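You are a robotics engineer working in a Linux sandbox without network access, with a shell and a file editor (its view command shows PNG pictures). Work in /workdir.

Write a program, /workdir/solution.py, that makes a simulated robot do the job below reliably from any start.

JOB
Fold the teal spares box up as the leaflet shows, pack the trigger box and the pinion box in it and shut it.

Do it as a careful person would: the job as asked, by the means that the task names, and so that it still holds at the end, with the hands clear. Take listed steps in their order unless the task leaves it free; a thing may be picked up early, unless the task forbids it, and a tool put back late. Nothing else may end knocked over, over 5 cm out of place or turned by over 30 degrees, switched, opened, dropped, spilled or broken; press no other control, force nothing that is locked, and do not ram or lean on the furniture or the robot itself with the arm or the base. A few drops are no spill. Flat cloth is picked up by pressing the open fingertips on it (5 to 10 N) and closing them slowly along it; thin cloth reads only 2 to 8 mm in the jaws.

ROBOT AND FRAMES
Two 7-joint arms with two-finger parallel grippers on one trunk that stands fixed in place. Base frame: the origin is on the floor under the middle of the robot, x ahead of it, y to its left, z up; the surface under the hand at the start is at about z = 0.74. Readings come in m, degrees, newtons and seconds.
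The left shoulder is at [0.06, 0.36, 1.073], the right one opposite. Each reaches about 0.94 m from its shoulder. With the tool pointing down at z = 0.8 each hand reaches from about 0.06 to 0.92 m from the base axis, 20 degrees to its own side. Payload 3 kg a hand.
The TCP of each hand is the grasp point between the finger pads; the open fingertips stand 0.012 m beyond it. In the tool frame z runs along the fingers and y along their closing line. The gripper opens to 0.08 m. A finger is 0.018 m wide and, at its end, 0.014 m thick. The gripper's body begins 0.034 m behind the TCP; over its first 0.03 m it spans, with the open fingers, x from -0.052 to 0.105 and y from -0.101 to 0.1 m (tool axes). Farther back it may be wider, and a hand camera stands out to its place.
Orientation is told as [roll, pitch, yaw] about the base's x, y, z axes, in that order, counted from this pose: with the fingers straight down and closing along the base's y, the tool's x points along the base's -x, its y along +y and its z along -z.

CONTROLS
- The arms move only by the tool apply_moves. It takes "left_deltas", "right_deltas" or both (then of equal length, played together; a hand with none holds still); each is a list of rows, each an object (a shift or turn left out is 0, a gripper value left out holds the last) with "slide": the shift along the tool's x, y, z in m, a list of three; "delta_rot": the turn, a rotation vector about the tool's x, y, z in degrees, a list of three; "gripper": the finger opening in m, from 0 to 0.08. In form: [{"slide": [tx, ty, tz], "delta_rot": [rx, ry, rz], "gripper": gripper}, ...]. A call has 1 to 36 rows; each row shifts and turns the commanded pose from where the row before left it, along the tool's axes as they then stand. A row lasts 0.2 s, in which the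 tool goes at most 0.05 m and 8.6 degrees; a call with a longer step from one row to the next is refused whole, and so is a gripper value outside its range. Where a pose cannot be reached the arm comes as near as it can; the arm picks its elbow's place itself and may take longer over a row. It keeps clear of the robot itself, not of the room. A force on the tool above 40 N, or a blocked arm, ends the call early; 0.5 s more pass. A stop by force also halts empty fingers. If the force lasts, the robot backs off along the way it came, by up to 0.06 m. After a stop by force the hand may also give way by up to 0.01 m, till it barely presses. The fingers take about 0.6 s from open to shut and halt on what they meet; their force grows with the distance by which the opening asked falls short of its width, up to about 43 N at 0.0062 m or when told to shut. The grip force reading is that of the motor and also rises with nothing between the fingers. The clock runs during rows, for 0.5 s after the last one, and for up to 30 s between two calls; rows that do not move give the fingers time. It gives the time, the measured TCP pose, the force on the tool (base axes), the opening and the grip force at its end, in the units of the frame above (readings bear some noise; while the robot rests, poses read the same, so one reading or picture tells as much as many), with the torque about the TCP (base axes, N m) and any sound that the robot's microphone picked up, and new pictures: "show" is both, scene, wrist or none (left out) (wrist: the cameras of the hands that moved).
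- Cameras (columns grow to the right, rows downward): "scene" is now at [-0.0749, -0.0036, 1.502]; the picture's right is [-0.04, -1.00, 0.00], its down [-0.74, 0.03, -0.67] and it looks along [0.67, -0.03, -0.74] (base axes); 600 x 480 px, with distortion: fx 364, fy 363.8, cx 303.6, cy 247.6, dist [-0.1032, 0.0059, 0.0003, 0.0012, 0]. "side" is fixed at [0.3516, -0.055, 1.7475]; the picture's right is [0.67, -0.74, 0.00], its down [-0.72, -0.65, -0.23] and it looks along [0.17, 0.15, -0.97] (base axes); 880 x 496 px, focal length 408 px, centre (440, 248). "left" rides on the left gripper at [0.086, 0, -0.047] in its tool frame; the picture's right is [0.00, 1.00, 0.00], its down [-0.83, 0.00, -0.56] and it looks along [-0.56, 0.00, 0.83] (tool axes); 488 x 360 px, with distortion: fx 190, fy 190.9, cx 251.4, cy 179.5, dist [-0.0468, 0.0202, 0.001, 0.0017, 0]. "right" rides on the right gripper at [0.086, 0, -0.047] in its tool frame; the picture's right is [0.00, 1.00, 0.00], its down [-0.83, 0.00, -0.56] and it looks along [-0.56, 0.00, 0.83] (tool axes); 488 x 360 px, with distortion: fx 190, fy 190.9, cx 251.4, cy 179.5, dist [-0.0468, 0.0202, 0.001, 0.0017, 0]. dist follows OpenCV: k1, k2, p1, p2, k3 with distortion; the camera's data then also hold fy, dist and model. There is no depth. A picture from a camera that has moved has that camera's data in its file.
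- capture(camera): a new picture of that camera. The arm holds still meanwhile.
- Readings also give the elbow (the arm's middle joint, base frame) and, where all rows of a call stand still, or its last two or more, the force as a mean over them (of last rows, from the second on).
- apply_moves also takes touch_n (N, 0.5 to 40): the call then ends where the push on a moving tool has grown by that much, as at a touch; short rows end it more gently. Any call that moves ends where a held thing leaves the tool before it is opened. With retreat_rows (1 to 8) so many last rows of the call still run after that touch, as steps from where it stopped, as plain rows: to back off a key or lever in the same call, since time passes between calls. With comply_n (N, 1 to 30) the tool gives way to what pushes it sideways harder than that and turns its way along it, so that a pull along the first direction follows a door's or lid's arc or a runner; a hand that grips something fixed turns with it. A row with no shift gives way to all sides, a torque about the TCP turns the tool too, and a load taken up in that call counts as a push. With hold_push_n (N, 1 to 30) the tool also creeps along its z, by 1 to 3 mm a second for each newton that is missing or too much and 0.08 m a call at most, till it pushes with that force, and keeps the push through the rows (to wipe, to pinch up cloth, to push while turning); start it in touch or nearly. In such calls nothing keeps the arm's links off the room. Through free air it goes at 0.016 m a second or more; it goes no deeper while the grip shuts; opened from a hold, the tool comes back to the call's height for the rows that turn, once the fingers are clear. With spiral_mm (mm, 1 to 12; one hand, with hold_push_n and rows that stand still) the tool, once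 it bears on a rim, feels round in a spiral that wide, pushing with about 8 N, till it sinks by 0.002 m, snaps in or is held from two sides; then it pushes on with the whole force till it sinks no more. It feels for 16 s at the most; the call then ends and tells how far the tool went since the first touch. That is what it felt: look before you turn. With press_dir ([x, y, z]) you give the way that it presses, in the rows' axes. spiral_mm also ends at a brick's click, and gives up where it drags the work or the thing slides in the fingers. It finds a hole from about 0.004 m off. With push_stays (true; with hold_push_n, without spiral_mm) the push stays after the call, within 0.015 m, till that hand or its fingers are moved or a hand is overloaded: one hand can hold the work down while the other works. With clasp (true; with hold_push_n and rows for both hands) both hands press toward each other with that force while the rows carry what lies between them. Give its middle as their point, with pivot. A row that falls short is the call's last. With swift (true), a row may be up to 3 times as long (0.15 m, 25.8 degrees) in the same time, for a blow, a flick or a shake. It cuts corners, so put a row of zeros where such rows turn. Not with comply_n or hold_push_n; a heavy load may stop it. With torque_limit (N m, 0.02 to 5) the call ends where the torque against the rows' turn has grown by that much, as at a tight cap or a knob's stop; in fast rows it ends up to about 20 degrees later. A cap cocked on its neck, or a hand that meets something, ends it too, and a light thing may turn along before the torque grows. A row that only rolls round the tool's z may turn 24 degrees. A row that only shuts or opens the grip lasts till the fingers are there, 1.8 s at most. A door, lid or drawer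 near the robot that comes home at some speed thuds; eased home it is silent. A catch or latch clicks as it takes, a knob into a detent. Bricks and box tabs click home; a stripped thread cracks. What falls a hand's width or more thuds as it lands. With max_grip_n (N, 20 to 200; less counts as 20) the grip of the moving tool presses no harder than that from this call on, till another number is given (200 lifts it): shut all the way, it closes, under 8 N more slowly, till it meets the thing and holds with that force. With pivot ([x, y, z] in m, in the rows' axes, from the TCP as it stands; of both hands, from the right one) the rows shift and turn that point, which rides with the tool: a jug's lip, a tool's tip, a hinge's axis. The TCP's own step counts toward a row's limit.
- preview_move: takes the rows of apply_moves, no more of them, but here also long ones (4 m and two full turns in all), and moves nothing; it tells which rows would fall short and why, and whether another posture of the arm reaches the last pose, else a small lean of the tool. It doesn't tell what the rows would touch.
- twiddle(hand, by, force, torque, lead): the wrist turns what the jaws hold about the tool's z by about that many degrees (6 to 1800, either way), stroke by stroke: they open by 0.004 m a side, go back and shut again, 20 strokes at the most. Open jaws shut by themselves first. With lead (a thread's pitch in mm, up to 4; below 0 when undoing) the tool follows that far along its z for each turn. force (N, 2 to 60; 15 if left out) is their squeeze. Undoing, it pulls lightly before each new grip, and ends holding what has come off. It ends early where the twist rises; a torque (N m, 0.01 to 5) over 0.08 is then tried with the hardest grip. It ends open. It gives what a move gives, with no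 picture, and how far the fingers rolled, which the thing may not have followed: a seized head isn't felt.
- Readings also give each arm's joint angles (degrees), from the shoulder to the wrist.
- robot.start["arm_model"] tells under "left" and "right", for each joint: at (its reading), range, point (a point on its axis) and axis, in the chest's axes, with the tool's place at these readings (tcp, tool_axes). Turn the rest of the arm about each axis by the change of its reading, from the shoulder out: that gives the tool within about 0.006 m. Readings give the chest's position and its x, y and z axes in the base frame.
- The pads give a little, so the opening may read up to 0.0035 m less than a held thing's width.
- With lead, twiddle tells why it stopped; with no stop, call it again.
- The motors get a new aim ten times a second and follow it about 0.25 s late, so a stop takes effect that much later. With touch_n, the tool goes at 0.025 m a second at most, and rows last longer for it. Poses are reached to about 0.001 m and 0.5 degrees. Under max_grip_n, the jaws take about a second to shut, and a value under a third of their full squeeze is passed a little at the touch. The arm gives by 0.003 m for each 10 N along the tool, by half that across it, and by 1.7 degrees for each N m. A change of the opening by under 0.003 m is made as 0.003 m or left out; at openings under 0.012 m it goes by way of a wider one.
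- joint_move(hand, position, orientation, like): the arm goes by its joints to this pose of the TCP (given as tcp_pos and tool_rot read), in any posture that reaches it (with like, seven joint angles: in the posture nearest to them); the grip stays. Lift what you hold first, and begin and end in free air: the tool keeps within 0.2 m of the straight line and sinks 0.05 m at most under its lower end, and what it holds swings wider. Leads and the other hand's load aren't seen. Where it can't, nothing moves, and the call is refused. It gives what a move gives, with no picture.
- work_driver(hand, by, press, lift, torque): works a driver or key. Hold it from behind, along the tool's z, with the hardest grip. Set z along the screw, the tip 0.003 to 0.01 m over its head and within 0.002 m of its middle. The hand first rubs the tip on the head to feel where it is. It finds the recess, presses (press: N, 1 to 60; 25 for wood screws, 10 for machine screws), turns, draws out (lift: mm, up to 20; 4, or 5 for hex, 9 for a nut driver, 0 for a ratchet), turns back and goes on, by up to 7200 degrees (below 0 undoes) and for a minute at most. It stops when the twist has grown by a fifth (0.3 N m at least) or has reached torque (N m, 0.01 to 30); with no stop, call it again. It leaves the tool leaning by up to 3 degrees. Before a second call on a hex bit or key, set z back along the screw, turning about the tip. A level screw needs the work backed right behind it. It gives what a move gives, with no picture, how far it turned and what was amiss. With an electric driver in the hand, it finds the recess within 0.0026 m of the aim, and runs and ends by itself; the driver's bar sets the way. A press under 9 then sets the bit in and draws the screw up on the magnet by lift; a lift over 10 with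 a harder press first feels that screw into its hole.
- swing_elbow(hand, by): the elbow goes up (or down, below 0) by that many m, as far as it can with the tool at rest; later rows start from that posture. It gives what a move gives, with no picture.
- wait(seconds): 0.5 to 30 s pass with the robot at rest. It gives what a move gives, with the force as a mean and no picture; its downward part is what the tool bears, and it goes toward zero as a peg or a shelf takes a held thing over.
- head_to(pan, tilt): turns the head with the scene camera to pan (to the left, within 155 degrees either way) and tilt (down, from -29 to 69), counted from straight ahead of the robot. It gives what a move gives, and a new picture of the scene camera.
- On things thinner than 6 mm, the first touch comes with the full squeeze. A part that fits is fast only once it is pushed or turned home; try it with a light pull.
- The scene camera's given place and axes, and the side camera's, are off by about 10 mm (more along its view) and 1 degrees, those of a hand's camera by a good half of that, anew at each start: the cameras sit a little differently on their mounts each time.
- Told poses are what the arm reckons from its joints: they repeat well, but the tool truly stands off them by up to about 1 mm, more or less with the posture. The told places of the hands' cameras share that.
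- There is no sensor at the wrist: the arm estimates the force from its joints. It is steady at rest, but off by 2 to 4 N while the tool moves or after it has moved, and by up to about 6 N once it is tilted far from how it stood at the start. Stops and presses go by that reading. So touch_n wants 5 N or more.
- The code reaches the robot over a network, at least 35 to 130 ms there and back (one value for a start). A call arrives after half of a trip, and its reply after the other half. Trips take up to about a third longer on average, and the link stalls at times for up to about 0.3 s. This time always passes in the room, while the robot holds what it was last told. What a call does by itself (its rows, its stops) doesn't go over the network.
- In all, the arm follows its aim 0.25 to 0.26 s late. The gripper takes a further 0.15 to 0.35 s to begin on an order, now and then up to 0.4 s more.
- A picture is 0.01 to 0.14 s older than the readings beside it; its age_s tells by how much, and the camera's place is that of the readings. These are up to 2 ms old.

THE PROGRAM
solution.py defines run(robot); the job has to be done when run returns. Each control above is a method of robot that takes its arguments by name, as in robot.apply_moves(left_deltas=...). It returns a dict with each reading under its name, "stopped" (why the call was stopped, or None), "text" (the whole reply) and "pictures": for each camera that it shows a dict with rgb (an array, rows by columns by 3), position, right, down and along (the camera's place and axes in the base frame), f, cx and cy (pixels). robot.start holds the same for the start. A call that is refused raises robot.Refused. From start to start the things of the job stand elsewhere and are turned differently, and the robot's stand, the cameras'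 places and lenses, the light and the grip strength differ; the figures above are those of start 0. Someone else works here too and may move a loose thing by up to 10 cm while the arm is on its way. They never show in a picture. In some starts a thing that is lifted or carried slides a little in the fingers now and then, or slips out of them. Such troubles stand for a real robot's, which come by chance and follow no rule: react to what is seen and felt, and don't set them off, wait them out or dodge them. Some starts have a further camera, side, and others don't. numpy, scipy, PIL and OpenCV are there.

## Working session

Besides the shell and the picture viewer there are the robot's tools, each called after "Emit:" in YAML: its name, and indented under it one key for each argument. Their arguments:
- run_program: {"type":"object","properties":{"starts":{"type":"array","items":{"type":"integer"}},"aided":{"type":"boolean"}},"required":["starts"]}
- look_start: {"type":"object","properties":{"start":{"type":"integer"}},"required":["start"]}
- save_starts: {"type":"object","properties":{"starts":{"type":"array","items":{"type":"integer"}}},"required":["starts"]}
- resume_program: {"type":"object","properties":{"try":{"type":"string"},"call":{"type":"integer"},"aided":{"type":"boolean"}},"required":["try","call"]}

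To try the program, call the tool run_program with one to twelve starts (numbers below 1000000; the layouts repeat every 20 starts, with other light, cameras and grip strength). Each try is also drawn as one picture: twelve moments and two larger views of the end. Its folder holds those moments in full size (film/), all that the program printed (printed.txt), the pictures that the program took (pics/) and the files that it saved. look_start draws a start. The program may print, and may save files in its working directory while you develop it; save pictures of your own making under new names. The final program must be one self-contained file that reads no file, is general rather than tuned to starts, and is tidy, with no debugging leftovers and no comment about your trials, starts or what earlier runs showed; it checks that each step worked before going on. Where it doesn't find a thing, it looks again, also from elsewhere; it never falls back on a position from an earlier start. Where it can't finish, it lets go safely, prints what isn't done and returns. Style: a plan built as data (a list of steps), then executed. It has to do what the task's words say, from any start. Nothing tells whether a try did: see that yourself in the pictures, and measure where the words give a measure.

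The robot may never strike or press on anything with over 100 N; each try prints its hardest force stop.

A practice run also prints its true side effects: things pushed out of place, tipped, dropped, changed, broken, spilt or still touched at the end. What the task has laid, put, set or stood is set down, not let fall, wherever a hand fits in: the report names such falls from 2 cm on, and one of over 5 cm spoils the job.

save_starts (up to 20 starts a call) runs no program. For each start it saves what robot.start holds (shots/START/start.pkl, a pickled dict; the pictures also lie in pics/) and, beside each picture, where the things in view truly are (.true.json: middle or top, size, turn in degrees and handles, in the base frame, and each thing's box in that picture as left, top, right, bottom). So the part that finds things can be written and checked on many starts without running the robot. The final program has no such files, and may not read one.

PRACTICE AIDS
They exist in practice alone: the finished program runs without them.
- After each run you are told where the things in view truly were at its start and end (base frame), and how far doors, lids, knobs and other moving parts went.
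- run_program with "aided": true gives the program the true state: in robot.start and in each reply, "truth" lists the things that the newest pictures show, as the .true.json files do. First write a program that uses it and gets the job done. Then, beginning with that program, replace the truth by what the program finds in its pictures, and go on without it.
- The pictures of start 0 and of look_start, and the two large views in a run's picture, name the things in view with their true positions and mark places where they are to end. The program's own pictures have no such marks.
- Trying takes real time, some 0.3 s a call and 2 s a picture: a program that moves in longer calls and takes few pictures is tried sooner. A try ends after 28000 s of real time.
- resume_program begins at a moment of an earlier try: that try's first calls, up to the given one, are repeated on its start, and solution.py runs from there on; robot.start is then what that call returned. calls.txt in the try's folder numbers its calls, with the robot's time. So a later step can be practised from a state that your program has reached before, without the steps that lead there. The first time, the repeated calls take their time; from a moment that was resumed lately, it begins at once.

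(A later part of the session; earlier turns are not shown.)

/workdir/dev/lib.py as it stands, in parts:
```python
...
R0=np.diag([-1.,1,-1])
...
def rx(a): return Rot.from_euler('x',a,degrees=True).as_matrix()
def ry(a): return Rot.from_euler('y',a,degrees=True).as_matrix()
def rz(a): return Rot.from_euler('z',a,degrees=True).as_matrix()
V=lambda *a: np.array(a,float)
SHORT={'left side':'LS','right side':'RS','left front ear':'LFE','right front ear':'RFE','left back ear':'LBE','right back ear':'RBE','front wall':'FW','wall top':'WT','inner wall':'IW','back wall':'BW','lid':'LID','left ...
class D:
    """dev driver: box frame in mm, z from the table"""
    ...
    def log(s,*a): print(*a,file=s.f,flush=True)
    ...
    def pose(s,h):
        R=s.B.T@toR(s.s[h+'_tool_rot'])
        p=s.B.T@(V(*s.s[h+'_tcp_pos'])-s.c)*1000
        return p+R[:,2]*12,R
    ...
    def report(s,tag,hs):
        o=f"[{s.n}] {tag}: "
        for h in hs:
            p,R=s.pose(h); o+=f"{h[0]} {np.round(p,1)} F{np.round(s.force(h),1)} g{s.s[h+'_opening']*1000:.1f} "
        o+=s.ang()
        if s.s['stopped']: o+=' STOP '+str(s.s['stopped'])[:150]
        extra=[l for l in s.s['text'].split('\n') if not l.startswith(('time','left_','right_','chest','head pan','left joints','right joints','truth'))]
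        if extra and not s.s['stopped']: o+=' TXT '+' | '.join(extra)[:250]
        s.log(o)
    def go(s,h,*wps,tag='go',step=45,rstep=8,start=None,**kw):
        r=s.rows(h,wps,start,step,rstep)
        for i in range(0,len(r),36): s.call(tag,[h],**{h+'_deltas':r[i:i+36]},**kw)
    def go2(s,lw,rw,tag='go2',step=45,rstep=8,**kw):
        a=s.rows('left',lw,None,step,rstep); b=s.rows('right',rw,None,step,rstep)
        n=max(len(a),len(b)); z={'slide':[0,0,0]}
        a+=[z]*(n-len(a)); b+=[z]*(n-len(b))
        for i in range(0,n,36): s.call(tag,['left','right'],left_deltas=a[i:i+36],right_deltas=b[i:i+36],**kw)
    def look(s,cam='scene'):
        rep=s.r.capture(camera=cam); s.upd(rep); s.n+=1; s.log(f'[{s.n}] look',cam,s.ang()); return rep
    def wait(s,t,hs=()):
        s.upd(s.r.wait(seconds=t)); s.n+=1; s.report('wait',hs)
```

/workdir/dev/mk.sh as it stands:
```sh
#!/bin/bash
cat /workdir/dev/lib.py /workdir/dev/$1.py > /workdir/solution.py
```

```bash
cd /workdir; r=$(ls -d runs/* | tail -1); ls $r $r/pics; cat $r/log.txt
```

```text
runs/003_start13:
calls.txt
film
film.png
log.txt
pics
printed.txt
solution.py

runs/003_start13/pics:
000_left.json
000_left.png
000_right.json
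000_right.png
000_scene.json
000_scene.png
000_side.json
000_side.png
001_scene.json
001_scene.png
005_scene.json
005_scene.png
013_right.json
013_right.png
013_scene.json
013_scene.png
024_scene.json
024_scene.png
025_side.json
025_side.png
[1] go2: l [ -0.3 149.8 150.1] F[ 0.4 -0.9  0.9] g80.1 r [-150.3  -59.8  200.2] F[ 0.6 -0.4 -0.3] g0.0 box [0. 0. 1.] y1.0 t0 
[2] go: l [-1.000e-01  1.108e+02  2.050e+01] F[0.2 0.7 1.4] g80.1 box [0. 0. 1.] y1.0 t0 
[3] touch: l [ -0.  109.6   6.1] F[-0.7  0.   1.5] g80.1 box [0. 0. 2.] y1.0 t0  STOP stopped in row 1 (left hand): the force on the tool changed by as much as was asked; the commanded pose now lies on the row's line, as far along as th
[4] hold: l [1.000e-01 1.095e+02 5.600e+00] F[-6.7  6.4 24.2] g79.9 box [0. 0. 1.] y1.0 t0 LID0
[5] go: r [-159.8  -40.2   12.6] F[-0.6  0.4  0. ] g0.0 box [0. 0. 1.] y1.0 t0 LID0
[6] touch table: r [-160.1  -39.8    0.4] F[-1.2 -1.9  1.2] g0.0 box [0. 0. 1.] y1.0 t0 LID0 STOP stopped in row 1 (right hand): the force on the tool changed by as much as was asked; the commanded pose now lies on the row's line, as far along as t
[7] wait: l [  0.2 109.4   5.6] F[-6.4  5.8 23.9] g79.9 r [-160.1  -39.7    0.5] F[-1.1 -1.  -0.1] g0.0 box [0. 0. 1.] y1.0 t0 LID0
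[8] up: r [-160.5  -39.7    0.8] F[ 0.3 -0.3  0.3] g0.0 box [0. 0. 1.] y1.0 t0 LID0
[9] up: r [-159.6  -40.     0.8] F[ 0.3 -0.7  0.4] g0.0 box [0. 0. 1.] y1.0 t0 LID0
[10] same: r [-159.9  -39.7    2.2] F[-0.5 -1.1 -1.5] g0.0 box [0. 0. 1.] y1.0 t0 LID0
[11] up: r [-160.3  -39.3    0.9] F[ 0.2 -0.7  0.1] g0.0 box [0. 0. 1.] y1.0 t0 LID0
[12] touch edge: r [-149.9  -40.2    1.5] F[-0.7 -0.2 -1. ] g0.0 box [ 1. -0.  1.] y1.0 t0 LID1 STOP stopped in row 1 (right hand): the force on the tool changed by as much as was asked; the commanded pose now lies on the row's line, as far along as t
time: 15.4
left_tcp_pos: [0.5169, 0.1749, 0.757]
left_tool_rot: [0.0, -19.6, -88.7]
left_wrist_force: [-4.7, 4.8, 23.9]
left_still pressing with: 25
left_torque: [0.17, 0.09, 0.25]
left_opening: 0.0799
left_gripper_force: 0.2
left_joint angles: [8.2, 29.4, 14.2, 135.1, 52.1, 14.3, -118.9]
left_elbow: [0.2802, 0.308, 1.3091]
right_tcp_pos: [0.3689, 0.0192, 0.7535]
right_tool_rot: [0.3, 0.0, 90.9]
right_wrist_force: [-0.7, -0.2, -1.0]
right_torque: [0.05, -0.15, 0.07]
right_opening: 0.0
right_gripper_force: 26.4
right_joint angles: [37.7, 29.4, 10.1, 135.9, -17.3, 16.0, -27.7]
right_elbow: [0.2299, -0.2099, 1.3088]
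right joints allow a turn about the tool's z of: [200.0, -210.0]
chest position: [-0.0004, 0.0, 1.0731]
chest axes: [[1.0, 0.0, 0.0005], [0.0, 1.0, 0.0], [-0.0005, 0.0, 1.0]]
head pan, tilt: [-13.8, 53.7]
stopped in row 1 (right hand): the force on the tool changed by as much as was asked; the commanded pose now lies on the row's line, as far along as the tool got
[13] arc3: r [-149.4  -40.1    3.2] F[-0.4 -0.1 -0.1] g0.0 box [ 1. -1.  1.] y1.0 t0 LID1
[14] arc6: r [-149.8  -39.9    5.1] F[-1.   0.4 -0.7] g0.0 box [ 1. -1.  1.] y1.0 t0 LID1
[15] arc10: r [-149.   -39.2    8.5] F[-0.4  0.1 -1.6] g0.0 box [ 1. -1.  1.] y1.0 t0 LID1
[16] arc15: r [-148.3  -39.7   12.7] F[-0.7  0.1 -0.7] g0.0 box [ 1. -1.  1.] y1.0 t0 LID1
[17] arc20: r [-147.   -39.8   16.6] F[-0.1  0.4 -1.3] g0.0 box [ 1. -1.  1.] y1.0 t0 LID1
[18] arc30: r [-143.6  -39.2   23.9] F[-1.  -0.7 -0.8] g0.0 box [ 1. -1.  1.] y1.0 t0 LID1
[19] arc40: r [-138.7  -40.2   30.1] F[-0.3  0.2 -0.6] g0.0 box [ 1. -1.  1.] y1.0 t0 LID1
[20] arc50: r [-132.4  -39.9   35.7] F[-1.1 -0.4 -0.6] g0.0 box [ 1. -1.  1.] y1.0 t0 LID1
[21] arc60: r [-126.6  -39.7   39.8] F[-1.   0.2 -1.5] g0.0 box [ 1. -1.  1.] y1.0 t0 LID1
[22] look scene box [ 1. -1.  1.] y1.0 t0 LID1
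[23] look side box [ 1. -1.  1.] y1.0 t0 LID1
```

View /workdir/runs/003_start13/film.png

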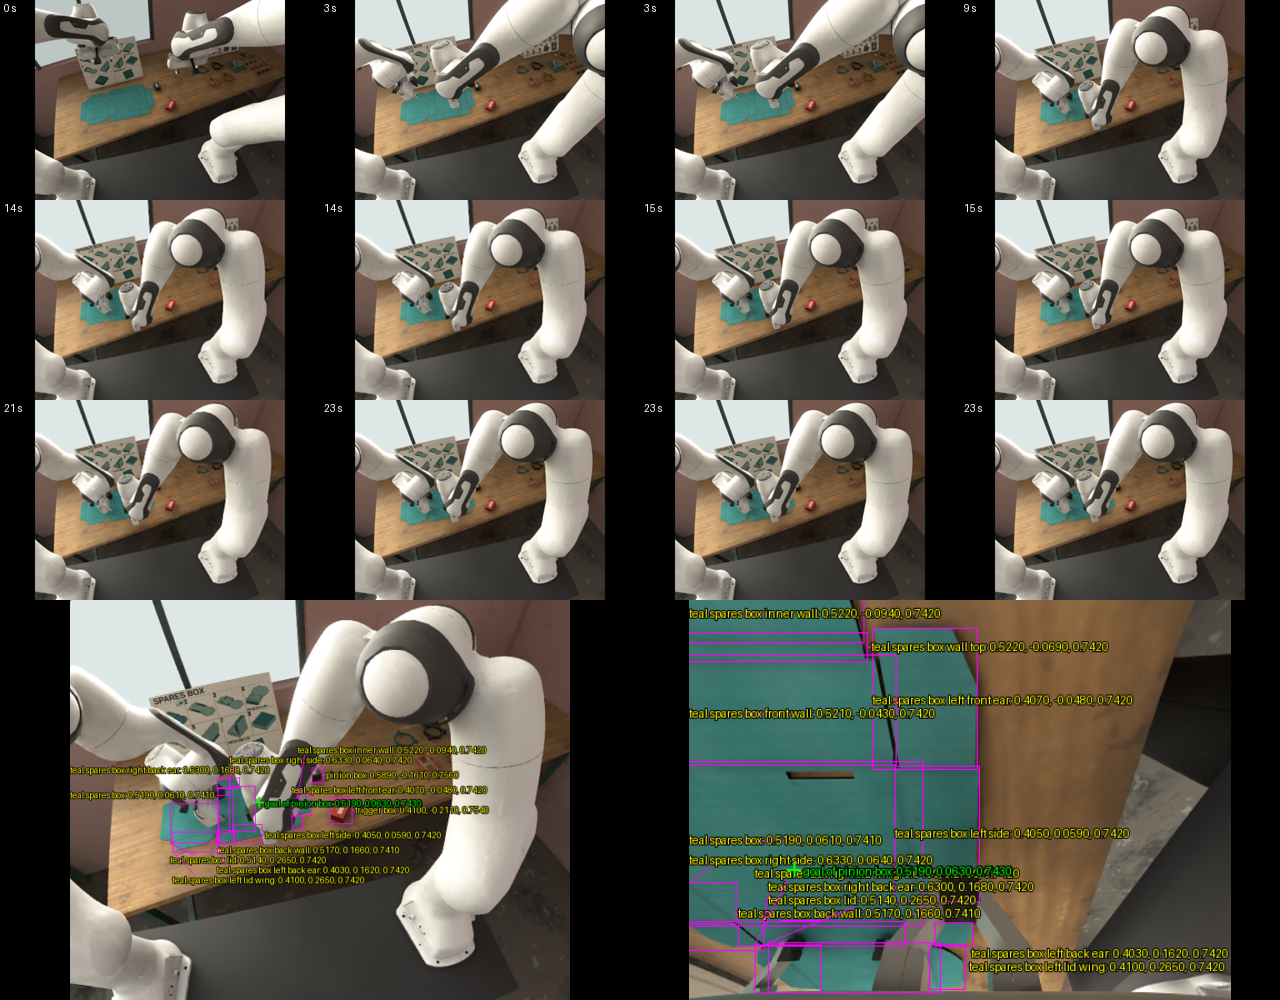

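View /workdir/runs/003_start13/pics/013_right.png

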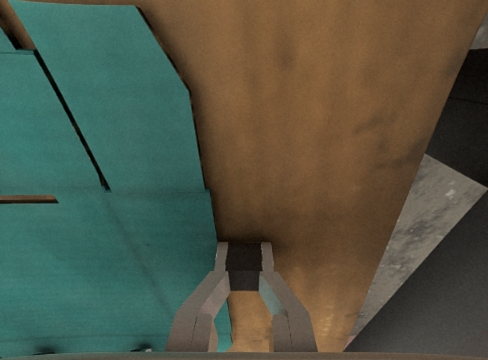

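```bash
cd /workdir; sed -i "s/np.round(p,1)} F{np.round(s.force(h),1)}/fm(p)} F{fm(s.force(h))}/; s/^V=lambda/fm=lambda v: '('+' '.join(f'{x:.1f}' for x in v)+')'\nV=lambda/; s/str(s.s\['stopped'\])\[:150\]/str(s.s['stopped'])[11:90]/" dev/lib.py
cat > dev/e2.py <<'E'
def run(robot):
    d=D(robot)
    RL=rx(-20)@rz(-90)@R0
    RR=rz(90)@R0
    d.go2([((0,150,150),RL,80)],[((-150,-60,200),RR,0)],show='scene')
    d.go('left',((0,110,20),RL))
    d.go('left',((0,110,-5),RL),touch_n=6,tag='touch')
    d.go('left',(None,None),(None,None),(None,None),hold_push_n=25,push_stays=True,tag='hold')
    d.go('right',((-160,-40,12),RR))
    d.go('right',((-160,-40,-5),RR),touch_n=5,tag='touch table')
    p,_=d.pose('right')
    d.go('right',((p[0]+25,p[1],p[2]+.3),RR),touch_n=6,tag='touch edge')
    p,R=d.pose('right')
    pd=[float(v) for v in R.T@V(1,0,0)]
    d.go('right',(None,None),(None,None),(None,None),hold_push_n=8,press_dir=pd,push_stays=True,tag='push')
    d.log([l for l in d.s['text'].split('\n') if 'joint' not in l and 'chest' not in l])
    for k in range(6):
        p,R=d.pose('right')
        d.go('right',(p+V(0,0,3),None),step=1,hold_push_n=8,press_dir=pd,push_stays=True,tag='lift')
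    d.look()
E
dev/mk.sh e2
cat > dev/last.sh <<'E'
#!/bin/bash
cd /workdir; r=$(ls -d runs/* | sort -t/ -k2 -n | tail -1); echo $r; cat $r/log.txt | tail -${1:-200}; tail -5 $r/printed.txt
E
chmod +x dev/last.sh
```

```text
(no output)
```

Emit:
run_program:
  starts: [13]
  aided: true

```text
start 13: the program ran to its end; ended at 20 s after 15 calls; force stops 0; side effects: spares box back is still touched; spares box left side is still touched; picture: runs/004_start13/film.png
truly, at the start (base frame, m): teal spares box middle [0.518, 0.062, 0.741], turned 1.0 degrees; trigger box middle [0.41, -0.211, 0.754], turned 143.0 degrees; teal spares box inside top [0.517, 0.064, 0.743], turned 1.0 degrees; pinion box middle [0.589, -0.161, 0.756], turned 9.0 degrees; box leaflet middle [0.805, 0.134, 0.873], turned -84.0 degrees; teal spares box right back ear middle [0.63, 0.168, 0.741], turned to 0.0 degrees (shut 90.0, open 0.0); teal spares box right side middle [0.632, 0.064, 0.741], turned to 0.0 degrees (shut 90.0, open 0.0); teal spares box back wall middle [0.516, 0.166, 0.741], turned to -0.0 degrees (shut 90.0, open 0.0); teal spares box right lid wing middle [0.618, 0.27, 0.741], turned to 0.0 degrees (shut 90.0, open 0.0); teal spares box lid middle [0.514, 0.265, 0.741], turned to 0.0 degrees (shut 90.0, open 0.0); teal spares box inner wall middle [0.52, -0.094, 0.741], turned to 0.0 degrees (shut 90.0, open 0.0); teal spares box right front ear middle [0.633, -0.043, 0.741], turned to -0.0 degrees (shut 90.0, open 0.0); teal spares box front wall middle [0.519, -0.042, 0.741], turned to -0.0 degrees (shut 90.0, open 0.0); teal spares box left back ear middle [0.402, 0.163, 0.741], turned to 0.0 degrees (shut 90.0, open 0.0); teal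 spares box left side middle [0.403, 0.06, 0.741], turned to 0.0 degrees (shut 90.0, open 0.0); teal spares box wall top middle [0.52, -0.068, 0.741], turned to -0.0 degrees (shut 90.0, open 0.0)
truly, at the end (base frame, m): teal spares box middle [0.522, 0.061, 0.749], turned 2.0 degrees; trigger box middle [0.41, -0.211, 0.754], turned 143.0 degrees; teal spares box inside top [0.522, 0.063, 0.751], turned 2.0 degrees; pinion box middle [0.589, -0.161, 0.756], turned 9.0 degrees; teal spares box back wall middle [0.518, 0.165, 0.741], turned to 5.5 degrees (shut 90.0, open 0.0); teal spares box left side middle [0.408, 0.058, 0.752], turned to 5.5 degrees (shut 90.0, open 0.0); teal spares box left front ear middle [0.411, -0.048, 0.762], turned to 0.0 degrees (shut 90.0, open 0.0); teal spares box lid middle [0.515, 0.264, 0.742], turned to 0.6 degrees (shut 90.0, open 0.0); teal spares box right back ear middle [0.632, 0.168, 0.742], turned to 5.2 degrees (shut 90.0, open 0.0); teal spares box left back ear middle [0.405, 0.161, 0.744], turned to 4.9 degrees (shut 90.0, open 0.0); teal spares box right lid wing middle [0.62, 0.27, 0.742], turned to 0.0 degrees (shut 90.0, open 0.0); teal spares box left lid wing middle [0.411, 0.264, 0.742], turned to 0.0 degrees (shut 90.0, open 0.0); teal spares box right side middle [0.636, 0.065, 0.749], turned to 0.0 degrees (shut 90.0, open 0.0); teal spares box front wall middle [0.525, -0.043, 0.76], turned to 0.0 degrees (shut 90.0, open 0.0); teal spares box wall top middle [0.526, -0.068, 0.762], turned to -0.0 degrees (shut 90.0, open 0.0); teal spares box lid flap middle [0.513, 0.358, 0.743], turned to -0.0 degrees (shut 90.0, open 0.0)
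truly, parts that move: teal spares box right back ear turns from 90 (shut) to 0 (open) degrees: 0 at the start, 0 to 5.2 on the way, 5.2 at the end; teal spares box right side turns from 90 (shut) to 0 (open) degrees: 0 at the start, 0 to 0 on the way, 0 at the end; teal spares box back wall turns from 90 (shut) to 0 (open) degrees: -0 at the start, -0.1 to 5.5 on the way, 5.5 at the end; teal spares box right lid wing turns from 90 (shut) to 0 (open) degrees: 0 at the start, 0 to 0 on the way, 0 at the end; teal spares box lid turns from 90 (shut) to 0 (open) degrees: 0 at the start, 0 to 0.6 on the way, 0.6 at the end; teal spares box inner wall turns from 90 (shut) to 0 (open) degrees: 0 at the start, 0 to 0 on the way, 0 at the end; teal spares box right front ear turns from 90 (shut) to 0 (open) degrees: -0 at the start, -0 to -0 on the way, -0 at the end; teal spares box front wall turns from 90 (shut) to 0 (open) degrees: -0 at the start, -0 to -0 on the way, 0 at the end
```

```bash
/workdir/dev/last.sh
```

```text
runs/004_start13
[1] go2: l (-0.3 150.4 149.5) F(0.7 -0.0 0.6) g80.1 r (-149.9 -59.6 200.2) F(0.5 -0.4 -0.3) g0.0 box [0. 0. 1.] y1.0 t0 
[2] go: l (-0.3 109.8 20.4) F(-0.2 0.4 1.3) g80.1 box [0. 0. 1.] y1.0 t0 
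[3] touch: l (-0.0 110.1 6.3) F(-0.5 0.3 1.5) g80.1 box [0. 0. 1.] y1.0 t0  STOP row 1 (left hand): the force on the tool changed by as much as was asked; the c
[4] hold: l (1.0 109.5 5.4) F(-6.0 6.5 24.4) g80.1 box [-0. -1.  1.] y1.0 t0 LID0
[5] go: r (-159.7 -40.1 12.1) F(-0.2 -0.8 0.5) g0.0 box [-0. -1.  1.] y1.0 t0 LID1
[6] touch table: r (-161.0 -40.3 0.3) F(-0.2 -0.3 -0.3) g0.0 box [-0. -1.  1.] y1.0 t0 LID1 STOP row 1 (right hand): the force on the tool changed by as much as was asked; the 
[7] touch edge: r (-149.1 -39.9 1.0) F(-0.1 -0.5 -1.3) g0.0 box [ 1. -1.  1.] y1.0 t0 LID1 STOP row 1 (right hand): the force on the tool changed by as much as was asked; the 
[8] push: r (-147.3 -40.8 0.4) F(-5.5 -2.9 0.6) g0.0 box [ 2. -1.  1.] y1.0 t0 LID1
['time: 12.6', 'left_tcp_pos: [0.5179, 0.175, 0.7567]', 'left_tool_rot: [0.1, -19.7, -88.7]', 'left_wrist_force: [-2.4, 4.7, 23.0]', 'left_mean force: [-3.15, 4.92, 23.31]', 'left_still pressing with: 25', 'left_torque: [0.04, 0.26, 0.49]', 'left_opening: 0.0801', 'left_gripper_force: 0.1', 'left_elbow: [0.28, 0.3081, 1.3092]', 'right_tcp_pos: [0.3715, 0.0186, 0.7524]', 'right_tool_rot: [0.2, 0.0, 91.0]', 'right_wrist_force: [-5.4, -3.0, 0.6]', 'right_mean force: [-5.18, -2.41, 0.66]', 'right_still pressing with: 8', 'right_torque: [0.03, 0.0, 0.03]', 'right_opening: 0.0', 'right_gripper_force: 26.1', 'right_elbow: [0.23, -0.21, 1.3079]', 'head pan, tilt: [-13.8, 53.7]']
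[9] lift: r (-146.6 -40.8 1.7) F(-7.7 -4.6 -0.8) g0.0 box [ 2. -1.  2.] y1.0 t0 LS2 LID1
[10] lift: r (-146.3 -41.0 4.6) F(-7.9 -2.4 -2.0) g0.0 box [ 3. -1.  3.] y2.0 t1 LS3 LBE1 RBE1 BW1 LID1
[11] lift: r (-146.3 -41.1 7.8) F(-6.8 -2.8 -1.3) g0.0 box [ 3. -1.  4.] y2.0 t2 LS4 LBE2 RBE2 BW2 LID1
[12] lift: r (-145.1 -41.2 11.0) F(-7.0 -3.0 -1.3) g0.0 box [ 4. -1.  6.] y2.0 t3 LS5 LBE3 RBE3 BW3 LID1
[13] lift: r (-145.3 -40.9 14.1) F(-7.3 -2.3 -1.3) g0.0 box [ 4. -1.  8.] y2.0 t4 LS5 LBE4 RBE4 BW4 LID1
[14] lift: r (-144.9 -40.4 16.5) F(-5.4 -2.7 -3.3) g0.0 box [ 4. -1.  9.] y2.0 t6 LS6 LBE5 RBE5 BW6 LID1
[15] look scene box [ 4. -1.  9.] y2.0 t6 LS6 LBE5 RBE5 BW6 LID1
```

```bash
cd /workdir; cat > dev/e3.py <<'E'
def arc(p,a0,a1,L=45.5,n=None):
    n=n or int(abs(a1-a0)/4+.99)
    f=lambda a: L*V(1-np.cos(np.radians(a)),0,np.sin(np.radians(a)))
    return [(p+f(a)-f(a0),None) for a in np.linspace(a0,a1,n+1)[1:]]
def run(robot):
    d=D(robot)
    RL=rx(-30)@rz(-90)@R0
    RR=rz(90)@R0
    d.go2([((0,150,150),RL,80)],[((-150,-60,200),RR,0)],show='scene')
    d.go('left',((30,50,20),RL))
    d.go('left',((30,50,-5),RL),touch_n=6,tag='touch')
    d.go('left',(None,None),(None,None),(None,None),hold_push_n=25,push_stays=True,tag='hold')
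    d.go('right',((-160,-50,12),RR))
    d.go('right',((-160,-50,-5),RR),touch_n=5,tag='touch table')
    p,_=d.pose('right')
    d.go('right',((p[0]+25,p[1],p[2]+.3),RR),touch_n=6,tag='touch edge')
    p,R=d.pose('right')
    pd=[float(v) for v in R.T@V(1,0,0)]
    d.go('right',(None,None),(None,None),hold_push_n=6,press_dir=pd,push_stays=True,tag='push')
    for a in (0,12,24,36):
        p,R=d.pose('right')
        d.go('right',*arc(p,a,a+12),hold_push_n=5,press_dir=pd,push_stays=True,tag='lift')
    p,R=d.pose('right')
    for x in (-125,-115,-107):
        d.go('right',((x,-50,32),RR),tag='push',step=5)
    d.wait(1,['right'])
    d.go('right',((-150,-50,32),RR),tag='back',step=10)
    d.wait(2);d.wait(5);d.wait(10)
    d.look()
    for x in (-107,-95,-85,-75,-65):
        d.go('right',((x,-50,25),RR),tag='push',step=8)
        d.go('right',((-150,-50,25),RR),tag='back',step=15)
        d.wait(3)
    d.wait(20)
    d.look('side')
E
dev/mk.sh e3
```

```text
(no output)
```

Emit:
run_program:
  starts: [13]
  aided: true

```text
start 13: the program ran to its end; ended at 99 s after 38 calls; force stops 2, the hardest at 40 N; side effects: spares box is still touched; picture: runs/005_start13/film.png
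truly, at the start (base frame, m): teal spares box middle [0.518, 0.062, 0.741], turned 1.0 degrees; trigger box middle [0.41, -0.211, 0.754], turned 143.0 degrees; teal spares box inside top [0.517, 0.064, 0.743], turned 1.0 degrees; pinion box middle [0.589, -0.161, 0.756], turned 9.0 degrees; box leaflet middle [0.805, 0.134, 0.873], turned -84.0 degrees; teal spares box right back ear middle [0.63, 0.168, 0.741], turned to 0.0 degrees (shut 90.0, open 0.0); teal spares box right side middle [0.632, 0.064, 0.741], turned to 0.0 degrees (shut 90.0, open 0.0); teal spares box back wall middle [0.516, 0.166, 0.741], turned to -0.0 degrees (shut 90.0, open 0.0); teal spares box right lid wing middle [0.618, 0.27, 0.741], turned to 0.0 degrees (shut 90.0, open 0.0); teal spares box lid middle [0.514, 0.265, 0.741], turned to 0.0 degrees (shut 90.0, open 0.0); teal spares box inner wall middle [0.52, -0.094, 0.741], turned to 0.0 degrees (shut 90.0, open 0.0); teal spares box right front ear middle [0.633, -0.043, 0.741], turned to -0.0 degrees (shut 90.0, open 0.0); teal spares box front wall middle [0.519, -0.042, 0.741], turned to -0.0 degrees (shut 90.0, open 0.0); teal spares box left back ear middle [0.402, 0.163, 0.741], turned to 0.0 degrees (shut 90.0, open 0.0); teal spares box left side middle [0.403, 0.06, 0.741], turned to 0.0 degrees (shut 90.0, open 0.0); teal spares box wall top middle [0.52, -0.068, 0.741], turned to -0.0 degrees (shut 90.0, open 0.0)
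truly, at the end (base frame, m): teal spares box middle [0.522, 0.06, 0.741], turned 1.0 degrees; trigger box middle [0.41, -0.211, 0.754], turned 143.0 degrees; teal spares box inside top [0.522, 0.061, 0.743], turned 1.0 degrees; pinion box middle [0.589, -0.161, 0.756], turned 9.0 degrees; teal spares box back wall middle [0.519, 0.164, 0.741], turned to 0.0 degrees (shut 90.0, open 0.0); teal spares box left side middle [0.408, 0.057, 0.742], turned to 0.1 degrees (shut 90.0, open 0.0); teal spares box left front ear middle [0.411, -0.05, 0.742], turned to -0.0 degrees (shut 90.0, open 0.0); teal spares box right back ear middle [0.633, 0.166, 0.742], turned to 0.1 degrees (shut 90.0, open 0.0); teal spares box right side middle [0.636, 0.063, 0.742], turned to 0.1 degrees (shut 90.0, open 0.0); teal spares box left back ear middle [0.405, 0.16, 0.742], turned to 0.1 degrees (shut 90.0, open 0.0); teal spares box lid middle [0.517, 0.263, 0.741], turned to -0.0 degrees (shut 90.0, open 0.0); teal spares box front wall middle [0.525, -0.045, 0.742], turned to 0.0 degrees (shut 90.0, open 0.0); teal spares box right lid wing middle [0.621, 0.268, 0.741], turned to 0.0 degrees (shut 90.0, open 0.0); teal spares box wall top middle [0.525, -0.07, 0.742], turned to 0.0 degrees (shut 90.0, open 0.0); teal spares box right front ear middle [0.639, -0.044, 0.742], turned to -0.0 degrees (shut 90.0, open 0.0); teal spares box inner wall middle [0.526, -0.096, 0.742], turned to 0.0 degrees (shut 90.0, open 0.0)
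truly, parts that move: teal spares box right back ear turns from 90 (shut) to 0 (open) degrees: 0 at the start, 0 to 0.1 on the way, 0.1 at the end; teal spares box right side turns from 90 (shut) to 0 (open) degrees: 0 at the start, 0 to 0.1 on the way, 0.1 at the end; teal spares box back wall turns from 90 (shut) to 0 (open) degrees: -0 at the start, -0 to 0.2 on the way, 0 at the end; teal spares box right lid wing turns from 90 (shut) to 0 (open) degrees: 0 at the start, 0 to 0 on the way, 0 at the end; teal spares box lid turns from 90 (shut) to 0 (open) degrees: 0 at the start, -0.1 to 0 on the way, -0 at the end; teal spares box inner wall turns from 90 (shut) to 0 (open) degrees: 0 at the start, 0 to 0 on the way, 0 at the end; teal spares box right front ear turns from 90 (shut) to 0 (open) degrees: -0 at the start, -0 to -0 on the way, -0 at the end; teal spares box front wall turns from 90 (shut) to 0 (open) degrees: -0 at the start, -0 to 0.1 on the way, 0 at the end
```

```bash
/workdir/dev/last.sh
```

```text
runs/005_start13
[1] go2: l (-0.5 149.9 150.4) F(0.4 0.2 0.5) g80.1 r (-150.3 -59.9 199.7) F(0.1 0.1 -0.1) g0.0 box [0. 0. 1.] y1.0 t0 
[2] go: l (29.8 50.8 20.3) F(-0.5 0.6 0.9) g80.1 box [0. 0. 1.] y1.0 t0 
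[3] touch: l (30.4 49.7 7.8) F(-0.6 0.9 2.1) g80.1 box [0. 0. 1.] y1.0 t0  STOP row 1 (left hand): the force on the tool changed by as much as was asked; the c
[4] hold: l (31.4 48.1 7.0) F(-4.0 8.8 23.1) g79.9 box [-0. -2.  1.] y1.0 t0 
[5] go: r (-160.4 -49.8 12.4) F(-0.6 -0.2 0.1) g0.0 box [ 1. -2.  1.] y1.0 t0 
[6] touch table: r (-160.0 -50.3 0.4) F(0.6 -0.5 0.2) g1.8 box [ 1. -2.  1.] y1.0 t0  STOP row 1 (right hand): the force on the tool passed its limit at 40 N (the reading
[7] touch edge: r (-152.4 -50.2 1.1) F(0.5 -0.0 0.5) g0.0 box [ 1. -2.  1.] y1.0 t0  STOP row 1 (right hand): the force on the tool passed its limit at 40 N (the reading
[8] push: r (-149.6 -50.5 0.5) F(-0.0 -0.5 -0.2) g0.0 box [ 1. -2.  2.] y1.0 t0  TXT stops so far: 2, the hardest at 40 N
[9] lift: r (-144.0 -50.6 9.7) F(-1.6 -1.1 -0.7) g0.0 box [ 3. -2.  1.] y1.0 t0  TXT stops so far: 2, the hardest at 40 N
[10] lift: r (-138.0 -50.7 19.1) F(-1.2 -0.8 -1.0) g0.0 box [ 3. -2.  1.] y1.0 t0  TXT stops so far: 2, the hardest at 40 N
[11] lift: r (-130.0 -50.4 26.5) F(-1.1 0.0 1.1) g0.0 box [ 3. -2.  1.] y1.0 t0  TXT stops so far: 2, the hardest at 40 N
[12] lift: r (-121.4 -50.3 34.0) F(-0.2 0.0 -0.2) g0.0 box [ 3. -2.  1.] y1.0 t0  TXT stops so far: 2, the hardest at 40 N
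[13] push: r (-123.4 -50.0 31.7) F(-0.5 -1.2 -0.4) g0.0 box [ 3. -2.  1.] y1.0 t0  TXT stops so far: 2, the hardest at 40 N
[14] push: r (-115.5 -50.8 32.0) F(-0.4 0.1 -1.1) g0.0 box [ 3. -2.  1.] y1.0 t0  TXT stops so far: 2, the hardest at 40 N
[15] push: r (-106.2 -49.3 32.3) F(-0.5 -0.4 -1.9) g0.0 box [ 3. -2.  1.] y1.0 t0  TXT stops so far: 2, the hardest at 40 N
[16] wait: r (-106.4 -49.4 32.3) F(-0.5 -0.5 -2.1) g0.0 box [ 3. -2.  1.] y1.0 t0  TXT stops so far: 2, the hardest at 40 N
[17] back: r (-149.7 -49.9 31.8) F(-0.2 1.0 -0.5) g0.0 box [ 3. -2.  1.] y1.0 t0  TXT stops so far: 2, the hardest at 40 N
[18] wait: box [ 3. -2.  1.] y1.0 t0  TXT stops so far: 2, the hardest at 40 N
[19] wait: box [ 3. -2.  1.] y1.0 t0  TXT stops so far: 2, the hardest at 40 N
[20] wait: box [ 3. -2.  1.] y1.0 t0  TXT stops so far: 2, the hardest at 40 N
[21] look scene box [ 3. -2.  1.] y1.0 t0 
[22] push: r (-106.6 -50.1 24.5) F(-0.9 -0.4 -1.3) g0.0 box [ 3. -2.  1.] y1.0 t0  TXT stops so far: 2, the hardest at 40 N
[23] back: r (-150.5 -49.6 25.5) F(1.1 -1.0 -0.4) g0.0 box [ 3. -2.  1.] y1.0 t0  TXT stops so far: 2, the hardest at 40 N
[24] wait: box [ 3. -2.  1.] y1.0 t0  TXT stops so far: 2, the hardest at 40 N
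[25] push: r (-95.0 -50.1 24.9) F(0.2 -0.2 0.2) g0.0 box [ 3. -2.  1.] y1.0 t0  TXT stops so far: 2, the hardest at 40 N
[26] back: r (-150.1 -49.6 25.3) F(0.1 -0.5 -0.9) g0.0 box [ 3. -2.  1.] y1.0 t0  TXT stops so far: 2, the hardest at 40 N
[27] wait: box [ 3. -2.  1.] y1.0 t0  TXT stops so far: 2, the hardest at 40 N
[28] push: r (-86.1 -50.7 25.6) F(-1.3 0.0 -0.4) g0.0 box [ 3. -2.  1.] y1.0 t0  TXT stops so far: 2, the hardest at 40 N
[29] back: r (-149.5 -49.9 24.4) F(-0.9 0.2 -0.1) g0.0 box [ 4. -2.  1.] y1.0 t0  TXT stops so far: 2, the hardest at 40 N
[30] wait: box [ 4. -2.  1.] y1.0 t0  TXT stops so far: 2, the hardest at 40 N
[31] push: r (-74.8 -50.0 25.0) F(-0.7 0.7 -1.2) g0.0 box [ 4. -2.  1.] y1.0 t0  TXT stops so far: 2, the hardest at 40 N
[32] back: r (-149.8 -49.7 25.4) F(-0.7 -0.8 -1.4) g0.0 box [ 4. -2.  2.] y1.0 t0  TXT stops so far: 2, the hardest at 40 N
[33] wait: box [ 4. -2.  1.] y1.0 t0  TXT stops so far: 2, the hardest at 40 N
[34] push: r (-64.9 -50.0 25.0) F(-1.1 -0.3 0.5) g0.0 box [ 4. -2.  1.] y1.0 t0  TXT stops so far: 2, the hardest at 40 N
[35] back: r (-149.9 -49.6 26.1) F(-0.6 -0.1 -0.2) g0.0 box [ 4. -2.  1.] y1.0 t0  TXT stops so far: 2, the hardest at 40 N
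[36] wait: box [ 4. -2.  1.] y1.0 t0  TXT stops so far: 2, the hardest at 40 N
[37] wait: box [ 4. -2.  1.] y1.0 t0  TXT stops so far: 2, the hardest at 40 N
[38] look side box [ 4. -2.  1.] y1.0 t0 
```

```bash
cd /workdir; python3 - <<'E'
import re
s=open('dev/lib.py').read()
s=s.replace("""if s.s['stopped']: o+=' STOP '+str(s.s['stopped'])[11:90]""","""if s.s['stopped']: o+=' TOUCH' if 'changed by as much' in s.s['stopped'] else ' STOP '+str(s.s['stopped'])[11:400]""")
s=s.replace("'right joints','truth')","'right joints','truth','stops so far')")
s+='''    def dirv(s,h,v): return [float(x) for x in s.pose(h)[1].T@V(*v)]
    def hold(s,h,p,R,g=None,f=25):
        s.go(h,((p[0],p[1],p[2]+10),R,g),tag='tohold')
        s.go(h,((p[0],p[1],p[2]-8),R),touch_n=6,step=2,tag='touch')
        s.go(h,(None,None),(None,None),(None,None),hold_push_n=f,press_dir=s.dirv(h,(0,0,-1)),push_stays=True,tag='hold')
def arc(p,a0,a1,u=V(1,0,0),L=45.5,n=None):
    n=n or int(abs(a1-a0)/4+.99)
    f=lambda a: L*((1-np.cos(np.radians(a)))*u+V(0,0,np.sin(np.radians(a))))
    return [(p+f(a)-f(a0),None) for a in np.linspace(a0,a1,n+1)[1:]]
'''
open('dev/lib.py','w').write(s)
E
cat > dev/e3.py <<'E'
def run(robot):
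    d=D(robot)
    RL=rx(-30)@rz(-90)@R0
    RR=rz(90)@R0
    d.go2([((0,150,150),RL,80)],[((-150,-60,200),RR,0)],show='scene')
    d.hold('left',(30,50,7),RL)
    d.go('right',((-156,-50,6),RR))
    d.go('right',((-156,-50,-5),RR),touch_n=5,step=1,tag='touch table')
    p,_=d.pose('right')
    d.go('right',((p[0]+1,p[1],p[2]+.7),RR),((p[0]+15,p[1],p[2]+.7),RR),touch_n=6,step=2,tag='touch edge')
    p,R=d.pose('right')
    pd=[float(v) for v in R.T@V(1,0,0)]
    d.go('right',(None,None),(None,None),hold_push_n=6,press_dir=pd,push_stays=True,tag='push')
    for a in (0,12,24,36):
        p,R=d.pose('right')
        d.go('right',*arc(p,a,a+12),hold_push_n=5,press_dir=pd,push_stays=True,tag='lift')
    if d.th['teal spares box left side']['now']<20: return
    p,R=d.pose('right')
    for x in (-125,-115,-107):
        d.go('right',((x,-50,32),RR),tag='push',step=5)
    d.wait(1,['right'])
    d.go('right',((-150,-50,32),RR),tag='back',step=10)
    d.wait(2);d.wait(5);d.wait(10)
    d.look()
    for x in (-107,-95,-85,-75,-65):
        d.go('right',((x,-50,25),RR),tag='push',step=8)
        d.go('right',((-150,-50,25),RR),tag='back',step=15)
        d.wait(3)
    d.wait(20)
    d.look('side')
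E
dev/mk.sh e3
```

```text
(no output)
```

Emit:
run_program:
  starts: [13]
  aided: true

```text
start 13: the program ran to its end; ended at 19 s after 12 calls; force stops 0; side effects: spares box is still touched; picture: runs/006_start13/film.png
truly, at the start (base frame, m): teal spares box middle [0.518, 0.062, 0.741], turned 1.0 degrees; trigger box middle [0.41, -0.211, 0.754], turned 143.0 degrees; teal spares box inside top [0.517, 0.064, 0.743], turned 1.0 degrees; pinion box middle [0.589, -0.161, 0.756], turned 9.0 degrees; box leaflet middle [0.805, 0.134, 0.873], turned -84.0 degrees; teal spares box right back ear middle [0.63, 0.168, 0.741], turned to 0.0 degrees (shut 90.0, open 0.0); teal spares box right side middle [0.632, 0.064, 0.741], turned to 0.0 degrees (shut 90.0, open 0.0); teal spares box back wall middle [0.516, 0.166, 0.741], turned to -0.0 degrees (shut 90.0, open 0.0); teal spares box right lid wing middle [0.618, 0.27, 0.741], turned to 0.0 degrees (shut 90.0, open 0.0); teal spares box lid middle [0.514, 0.265, 0.741], turned to 0.0 degrees (shut 90.0, open 0.0); teal spares box inner wall middle [0.52, -0.094, 0.741], turned to 0.0 degrees (shut 90.0, open 0.0); teal spares box right front ear middle [0.633, -0.043, 0.741], turned to -0.0 degrees (shut 90.0, open 0.0); teal spares box front wall middle [0.519, -0.042, 0.741], turned to -0.0 degrees (shut 90.0, open 0.0); teal spares box left back ear middle [0.402, 0.163, 0.741], turned to 0.0 degrees (shut 90.0, open 0.0); teal spares box left side middle [0.403, 0.06, 0.741], turned to 0.0 degrees (shut 90.0, open 0.0); teal spares box wall top middle [0.52, -0.068, 0.741], turned to -0.0 degrees (shut 90.0, open 0.0)
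truly, at the end (base frame, m): teal spares box middle [0.519, 0.062, 0.741], turned 1.0 degrees; trigger box middle [0.41, -0.211, 0.754], turned 143.0 degrees; teal spares box inside top [0.519, 0.063, 0.743], turned 1.0 degrees; pinion box middle [0.589, -0.161, 0.756], turned 9.0 degrees; teal spares box back wall middle [0.517, 0.166, 0.741], turned to 0.1 degrees (shut 90.0, open 0.0); teal spares box left side middle [0.405, 0.059, 0.742], turned to 0.4 degrees (shut 90.0, open 0.0); teal spares box left front ear middle [0.408, -0.048, 0.742], turned to 0.0 degrees (shut 90.0, open 0.0); teal spares box right back ear middle [0.631, 0.168, 0.742], turned to 0.1 degrees (shut 90.0, open 0.0); teal spares box right side middle [0.633, 0.064, 0.742], turned to 0.1 degrees (shut 90.0, open 0.0); teal spares box front wall middle [0.522, -0.043, 0.742], turned to -0.0 degrees (shut 90.0, open 0.0); teal spares box lid middle [0.515, 0.265, 0.742], turned to -0.1 degrees (shut 90.0, open 0.0); teal spares box left back ear middle [0.403, 0.163, 0.742], turned to 0.1 degrees (shut 90.0, open 0.0); teal spares box wall top middle [0.522, -0.068, 0.742], turned to -0.0 degrees (shut 90.0, open 0.0); teal spares box right lid wing middle [0.619, 0.27, 0.742], turned to 0.0 degrees (shut 90.0, open 0.0); teal spares box inner wall middle [0.523, -0.094, 0.742], turned to -0.0 degrees (shut 90.0, open 0.0); teal spares box right front ear middle [0.636, -0.042, 0.742], turned to -0.0 degrees (shut 90.0, open 0.0)
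truly, parts that move: teal spares box right back ear turns from 90 (shut) to 0 (open) degrees: 0 at the start, 0 to 0.1 on the way, 0.1 at the end; teal spares box right side turns from 90 (shut) to 0 (open) degrees: 0 at the start, 0 to 0.1 on the way, 0.1 at the end; teal spares box back wall turns from 90 (shut) to 0 (open) degrees: -0 at the start, -0 to 0.1 on the way, 0.1 at the end; teal spares box right lid wing turns from 90 (shut) to 0 (open) degrees: 0 at the start, 0 to 0 on the way, 0 at the end; teal spares box lid turns from 90 (shut) to 0 (open) degrees: 0 at the start, -0.1 to 0 on the way, -0.1 at the end; teal spares box inner wall turns from 90 (shut) to 0 (open) degrees: 0 at the start, 0 to 0 on the way, -0 at the end; teal spares box right front ear turns from 90 (shut) to 0 (open) degrees: -0 at the start, -0 to -0 on the way, -0 at the end; teal spares box front wall turns from 90 (shut) to 0 (open) degrees: -0 at the start, -0 to -0 on the way, -0 at the end
```

```bash
/workdir/dev/last.sh
```

```text
runs/006_start13
[1] go2: l (-0.5 149.9 150.4) F(0.4 0.2 0.5) g80.1 r (-150.3 -59.9 199.7) F(0.1 0.1 -0.1) g0.0 box [0. 0. 1.] y1.0 t0 
[2] tohold: l (29.1 49.6 16.3) F(-0.6 0.7 1.0) g80.1 box [0. 0. 1.] y1.0 t0 
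[3] touch: l (30.3 49.9 7.8) F(-0.8 0.7 2.1) g80.1 box [0. 0. 1.] y1.0 t0  TOUCH
[4] hold: l (30.6 49.9 7.0) F(-7.5 2.1 23.9) g79.9 box [0. 0. 1.] y1.0 t0 
[5] go: r (-156.1 -50.5 6.4) F(-0.4 0.7 0.1) g0.0 box [0. 0. 1.] y1.0 t0 
[6] touch table: r (-156.4 -50.2 0.2) F(0.6 -0.4 -0.3) g0.0 box [0. 0. 1.] y1.0 t0  TOUCH
[7] touch edge: r (-149.6 -50.3 1.1) F(-0.6 -0.8 -0.7) g0.0 box [ 1. -0.  1.] y1.0 t0  TOUCH
[8] push: r (-148.2 -50.6 1.3) F(-6.5 -2.3 0.7) g0.0 box [ 1. -0.  1.] y1.0 t0 
[9] lift: r (-147.9 -50.4 9.3) F(-1.4 -0.6 -2.4) g0.0 box [ 1. -0.  1.] y1.0 t0 LS7
[10] lift: r (-140.1 -49.9 20.1) F(-0.1 -0.8 -0.8) g0.0 box [ 1. -0.  1.] y1.0 t0 
[11] lift: r (-131.0 -50.6 28.0) F(-1.0 -0.8 -1.6) g0.0 box [ 1. -0.  1.] y1.0 t0 
[12] lift: r (-122.8 -50.5 35.3) F(-0.4 0.0 -1.2) g0.0 box [ 1. -0.  1.] y1.0 t0 
```

```bash
cd /workdir; cat > dev/e4.py <<'E'
def trial(d,R,g,off,name,f=7):
    d.log('---',name)
    x=-137-off-5
    d.go('right',((x-5,-50,60),None),((x-5,-50,60),R,g),((x,-50,6),R))
    d.go('right',((x,-50,-5),R),touch_n=5,step=1,tag='touch table')
    p,_=d.pose('right')
    d.go('right',((p[0]+1,p[1],p[2]+.6),R),((p[0]+15,p[1],p[2]+.6),R),touch_n=6,step=2,tag='touch edge')
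    pd=d.dirv('right',(1,0,0))
    d.go('right',(None,None),(None,None),hold_push_n=f,press_dir=pd,push_stays=True,tag='push')
    for a in (0,3,6,9,12):
        p,_=d.pose('right')
        d.go('right',*arc(p,a,a+3,n=3),hold_push_n=f,press_dir=pd,push_stays=True,tag='lift')
    p,_=d.pose('right')
    d.go('right',(p+V(-10,0,0),None),tag='off')
    d.wait(2)
def run(robot):
    d=D(robot)
    RL=rx(-30)@rz(-90)@R0
    RR=rz(90)@R0
    d.go2([((0,150,150),RL,80)],[((-150,-60,200),RR,0)],show='scene')
    d.hold('left',(30,50,7),RL)
    trial(d,rz(90)@R0,0,13,'outer')
    trial(d,ry(-2.7)@rz(90)@R0,80,-40,'pad')
    d.go('left',((30,80,30),None),((30,75,30),rx(-45)@rz(-90)@R0))
    d.hold('left',(30,70,9),rx(-45)@rz(-90)@R0)
    trial(d,rz(0)@R0,0,9,'side')
E
dev/mk.sh e4
```

```text
(no output)
```

Emit:
run_program:
  starts: [13]
  aided: true

```text
start 13: the program ran to its end; ended at 63 s after 41 calls; force stops 1, the hardest at 40 N; side effects: spares box lid is still touched; picture: runs/007_start13/film.png
truly, at the start (base frame, m): teal spares box middle [0.518, 0.062, 0.741], turned 1.0 degrees; trigger box middle [0.41, -0.211, 0.754], turned 143.0 degrees; teal spares box inside top [0.517, 0.064, 0.743], turned 1.0 degrees; pinion box middle [0.589, -0.161, 0.756], turned 9.0 degrees; box leaflet middle [0.805, 0.134, 0.873], turned -84.0 degrees; teal spares box right back ear middle [0.63, 0.168, 0.741], turned to 0.0 degrees (shut 90.0, open 0.0); teal spares box right side middle [0.632, 0.064, 0.741], turned to 0.0 degrees (shut 90.0, open 0.0); teal spares box back wall middle [0.516, 0.166, 0.741], turned to -0.0 degrees (shut 90.0, open 0.0); teal spares box right lid wing middle [0.618, 0.27, 0.741], turned to 0.0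 degrees (shut 90.0, open 0.0); teal spares box lid middle [0.514, 0.265, 0.741], turned to 0.0 degrees (shut 90.0, open 0.0); teal spares box inner wall middle [0.52, -0.094, 0.741], turned to 0.0 degrees (shut 90.0, open 0.0); teal spares box right front ear middle [0.633, -0.043, 0.741], turned to -0.0 degrees (shut 90.0, open 0.0); teal spares box front wall middle [0.519, -0.042, 0.741], turned to -0.0 degrees (shut 90.0, open 0.0); teal spares box left back ear middle [0.402, 0.163, 0.741], turned to 0.0 degrees (shut 90.0, open 0.0); teal spares box left side middle [0.403, 0.06, 0.741], turned to 0.0 degrees (shut 90.0, open 0.0); teal spares box wall top middle [0.52, -0.068, 0.741], turned to -0.0 degrees (shut 90.0, open 0.0)
truly, at the end (base frame, m): teal spares box middle [0.53, 0.064, 0.742], turned 3.0 degrees; trigger box middle [0.41, -0.211, 0.754], turned 143.0 degrees; teal spares box inside top [0.529, 0.066, 0.743], turned 3.0 degrees; pinion box middle [0.589, -0.161, 0.756], turned 9.0 degrees; teal spares box back wall middle [0.524, 0.168, 0.742], turned to -0.2 degrees (shut 90.0, open 0.0); teal spares box left side middle [0.416, 0.058, 0.742], turned to 1.3 degrees (shut 90.0, open 0.0); teal spares box left front ear middle [0.422, -0.049, 0.742], turned to 0.0 degrees (shut 90.0, open 0.0); teal spares box right back ear middle [0.638, 0.174, 0.742], turned to 0.9 degrees (shut 90.0, open 0.0); teal spares box right side middle [0.644, 0.07, 0.742], turned to 0.2 degrees (shut 90.0, open 0.0); teal spares box lid middle [0.518, 0.267, 0.741], turned to 0.2 degrees (shut 90.0, open 0.0); teal spares box left back ear middle [0.41, 0.161, 0.742], turned to 0.7 degrees (shut 90.0, open 0.0); teal spares box right lid wing middle [0.622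, 0.276, 0.742], turned to 0.6 degrees (shut 90.0, open 0.0); teal spares box front wall middle [0.535, -0.04, 0.742], turned to -0.2 degrees (shut 90.0, open 0.0); teal spares box wall top middle [0.537, -0.066, 0.742], turned to -0.0 degrees (shut 90.0, open 0.0); teal spares box left lid wing middle [0.414, 0.264, 0.741], turned to 0.1 degrees (shut 90.0, open 0.0); teal spares box inner wall middle [0.538, -0.091, 0.742], turned to -0.0 degrees (shut 90.0, open 0.0)
truly, parts that move: teal spares box right back ear turns from 90 (shut) to 0 (open) degrees: 0 at the start, 0 to 0.9 on the way, 0.9 at the end; teal spares box right side turns from 90 (shut) to 0 (open) degrees: 0 at the start, 0 to 0.2 on the way, 0.2 at the end; teal spares box back wall turns from 90 (shut) to 0 (open) degrees: -0 at the start, -0.2 to 0.6 on the way, -0.2 at the end; teal spares box right lid wing turns from 90 (shut) to 0 (open) degrees: 0 at the start, 0 to 0.6 on the way, 0.6 at the end; teal spares box lid turns from 90 (shut) to 0 (open) degrees: 0 at the start, -0.1 to 3 on the way, 0.2 at the end; teal spares box inner wall turns from 90 (shut) to 0 (open) degrees: 0 at the start, 0 to 0 on the way, -0 at the end; teal spares box right front ear turns from 90 (shut) to 0 (open) degrees: -0 at the start, -0 to -0 on the way, -0 at the end; teal spares box front wall turns from 90 (shut) to 0 (open) degrees: -0 at the start, -0.2 to 0.1 on the way, -0.2 at the end
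```

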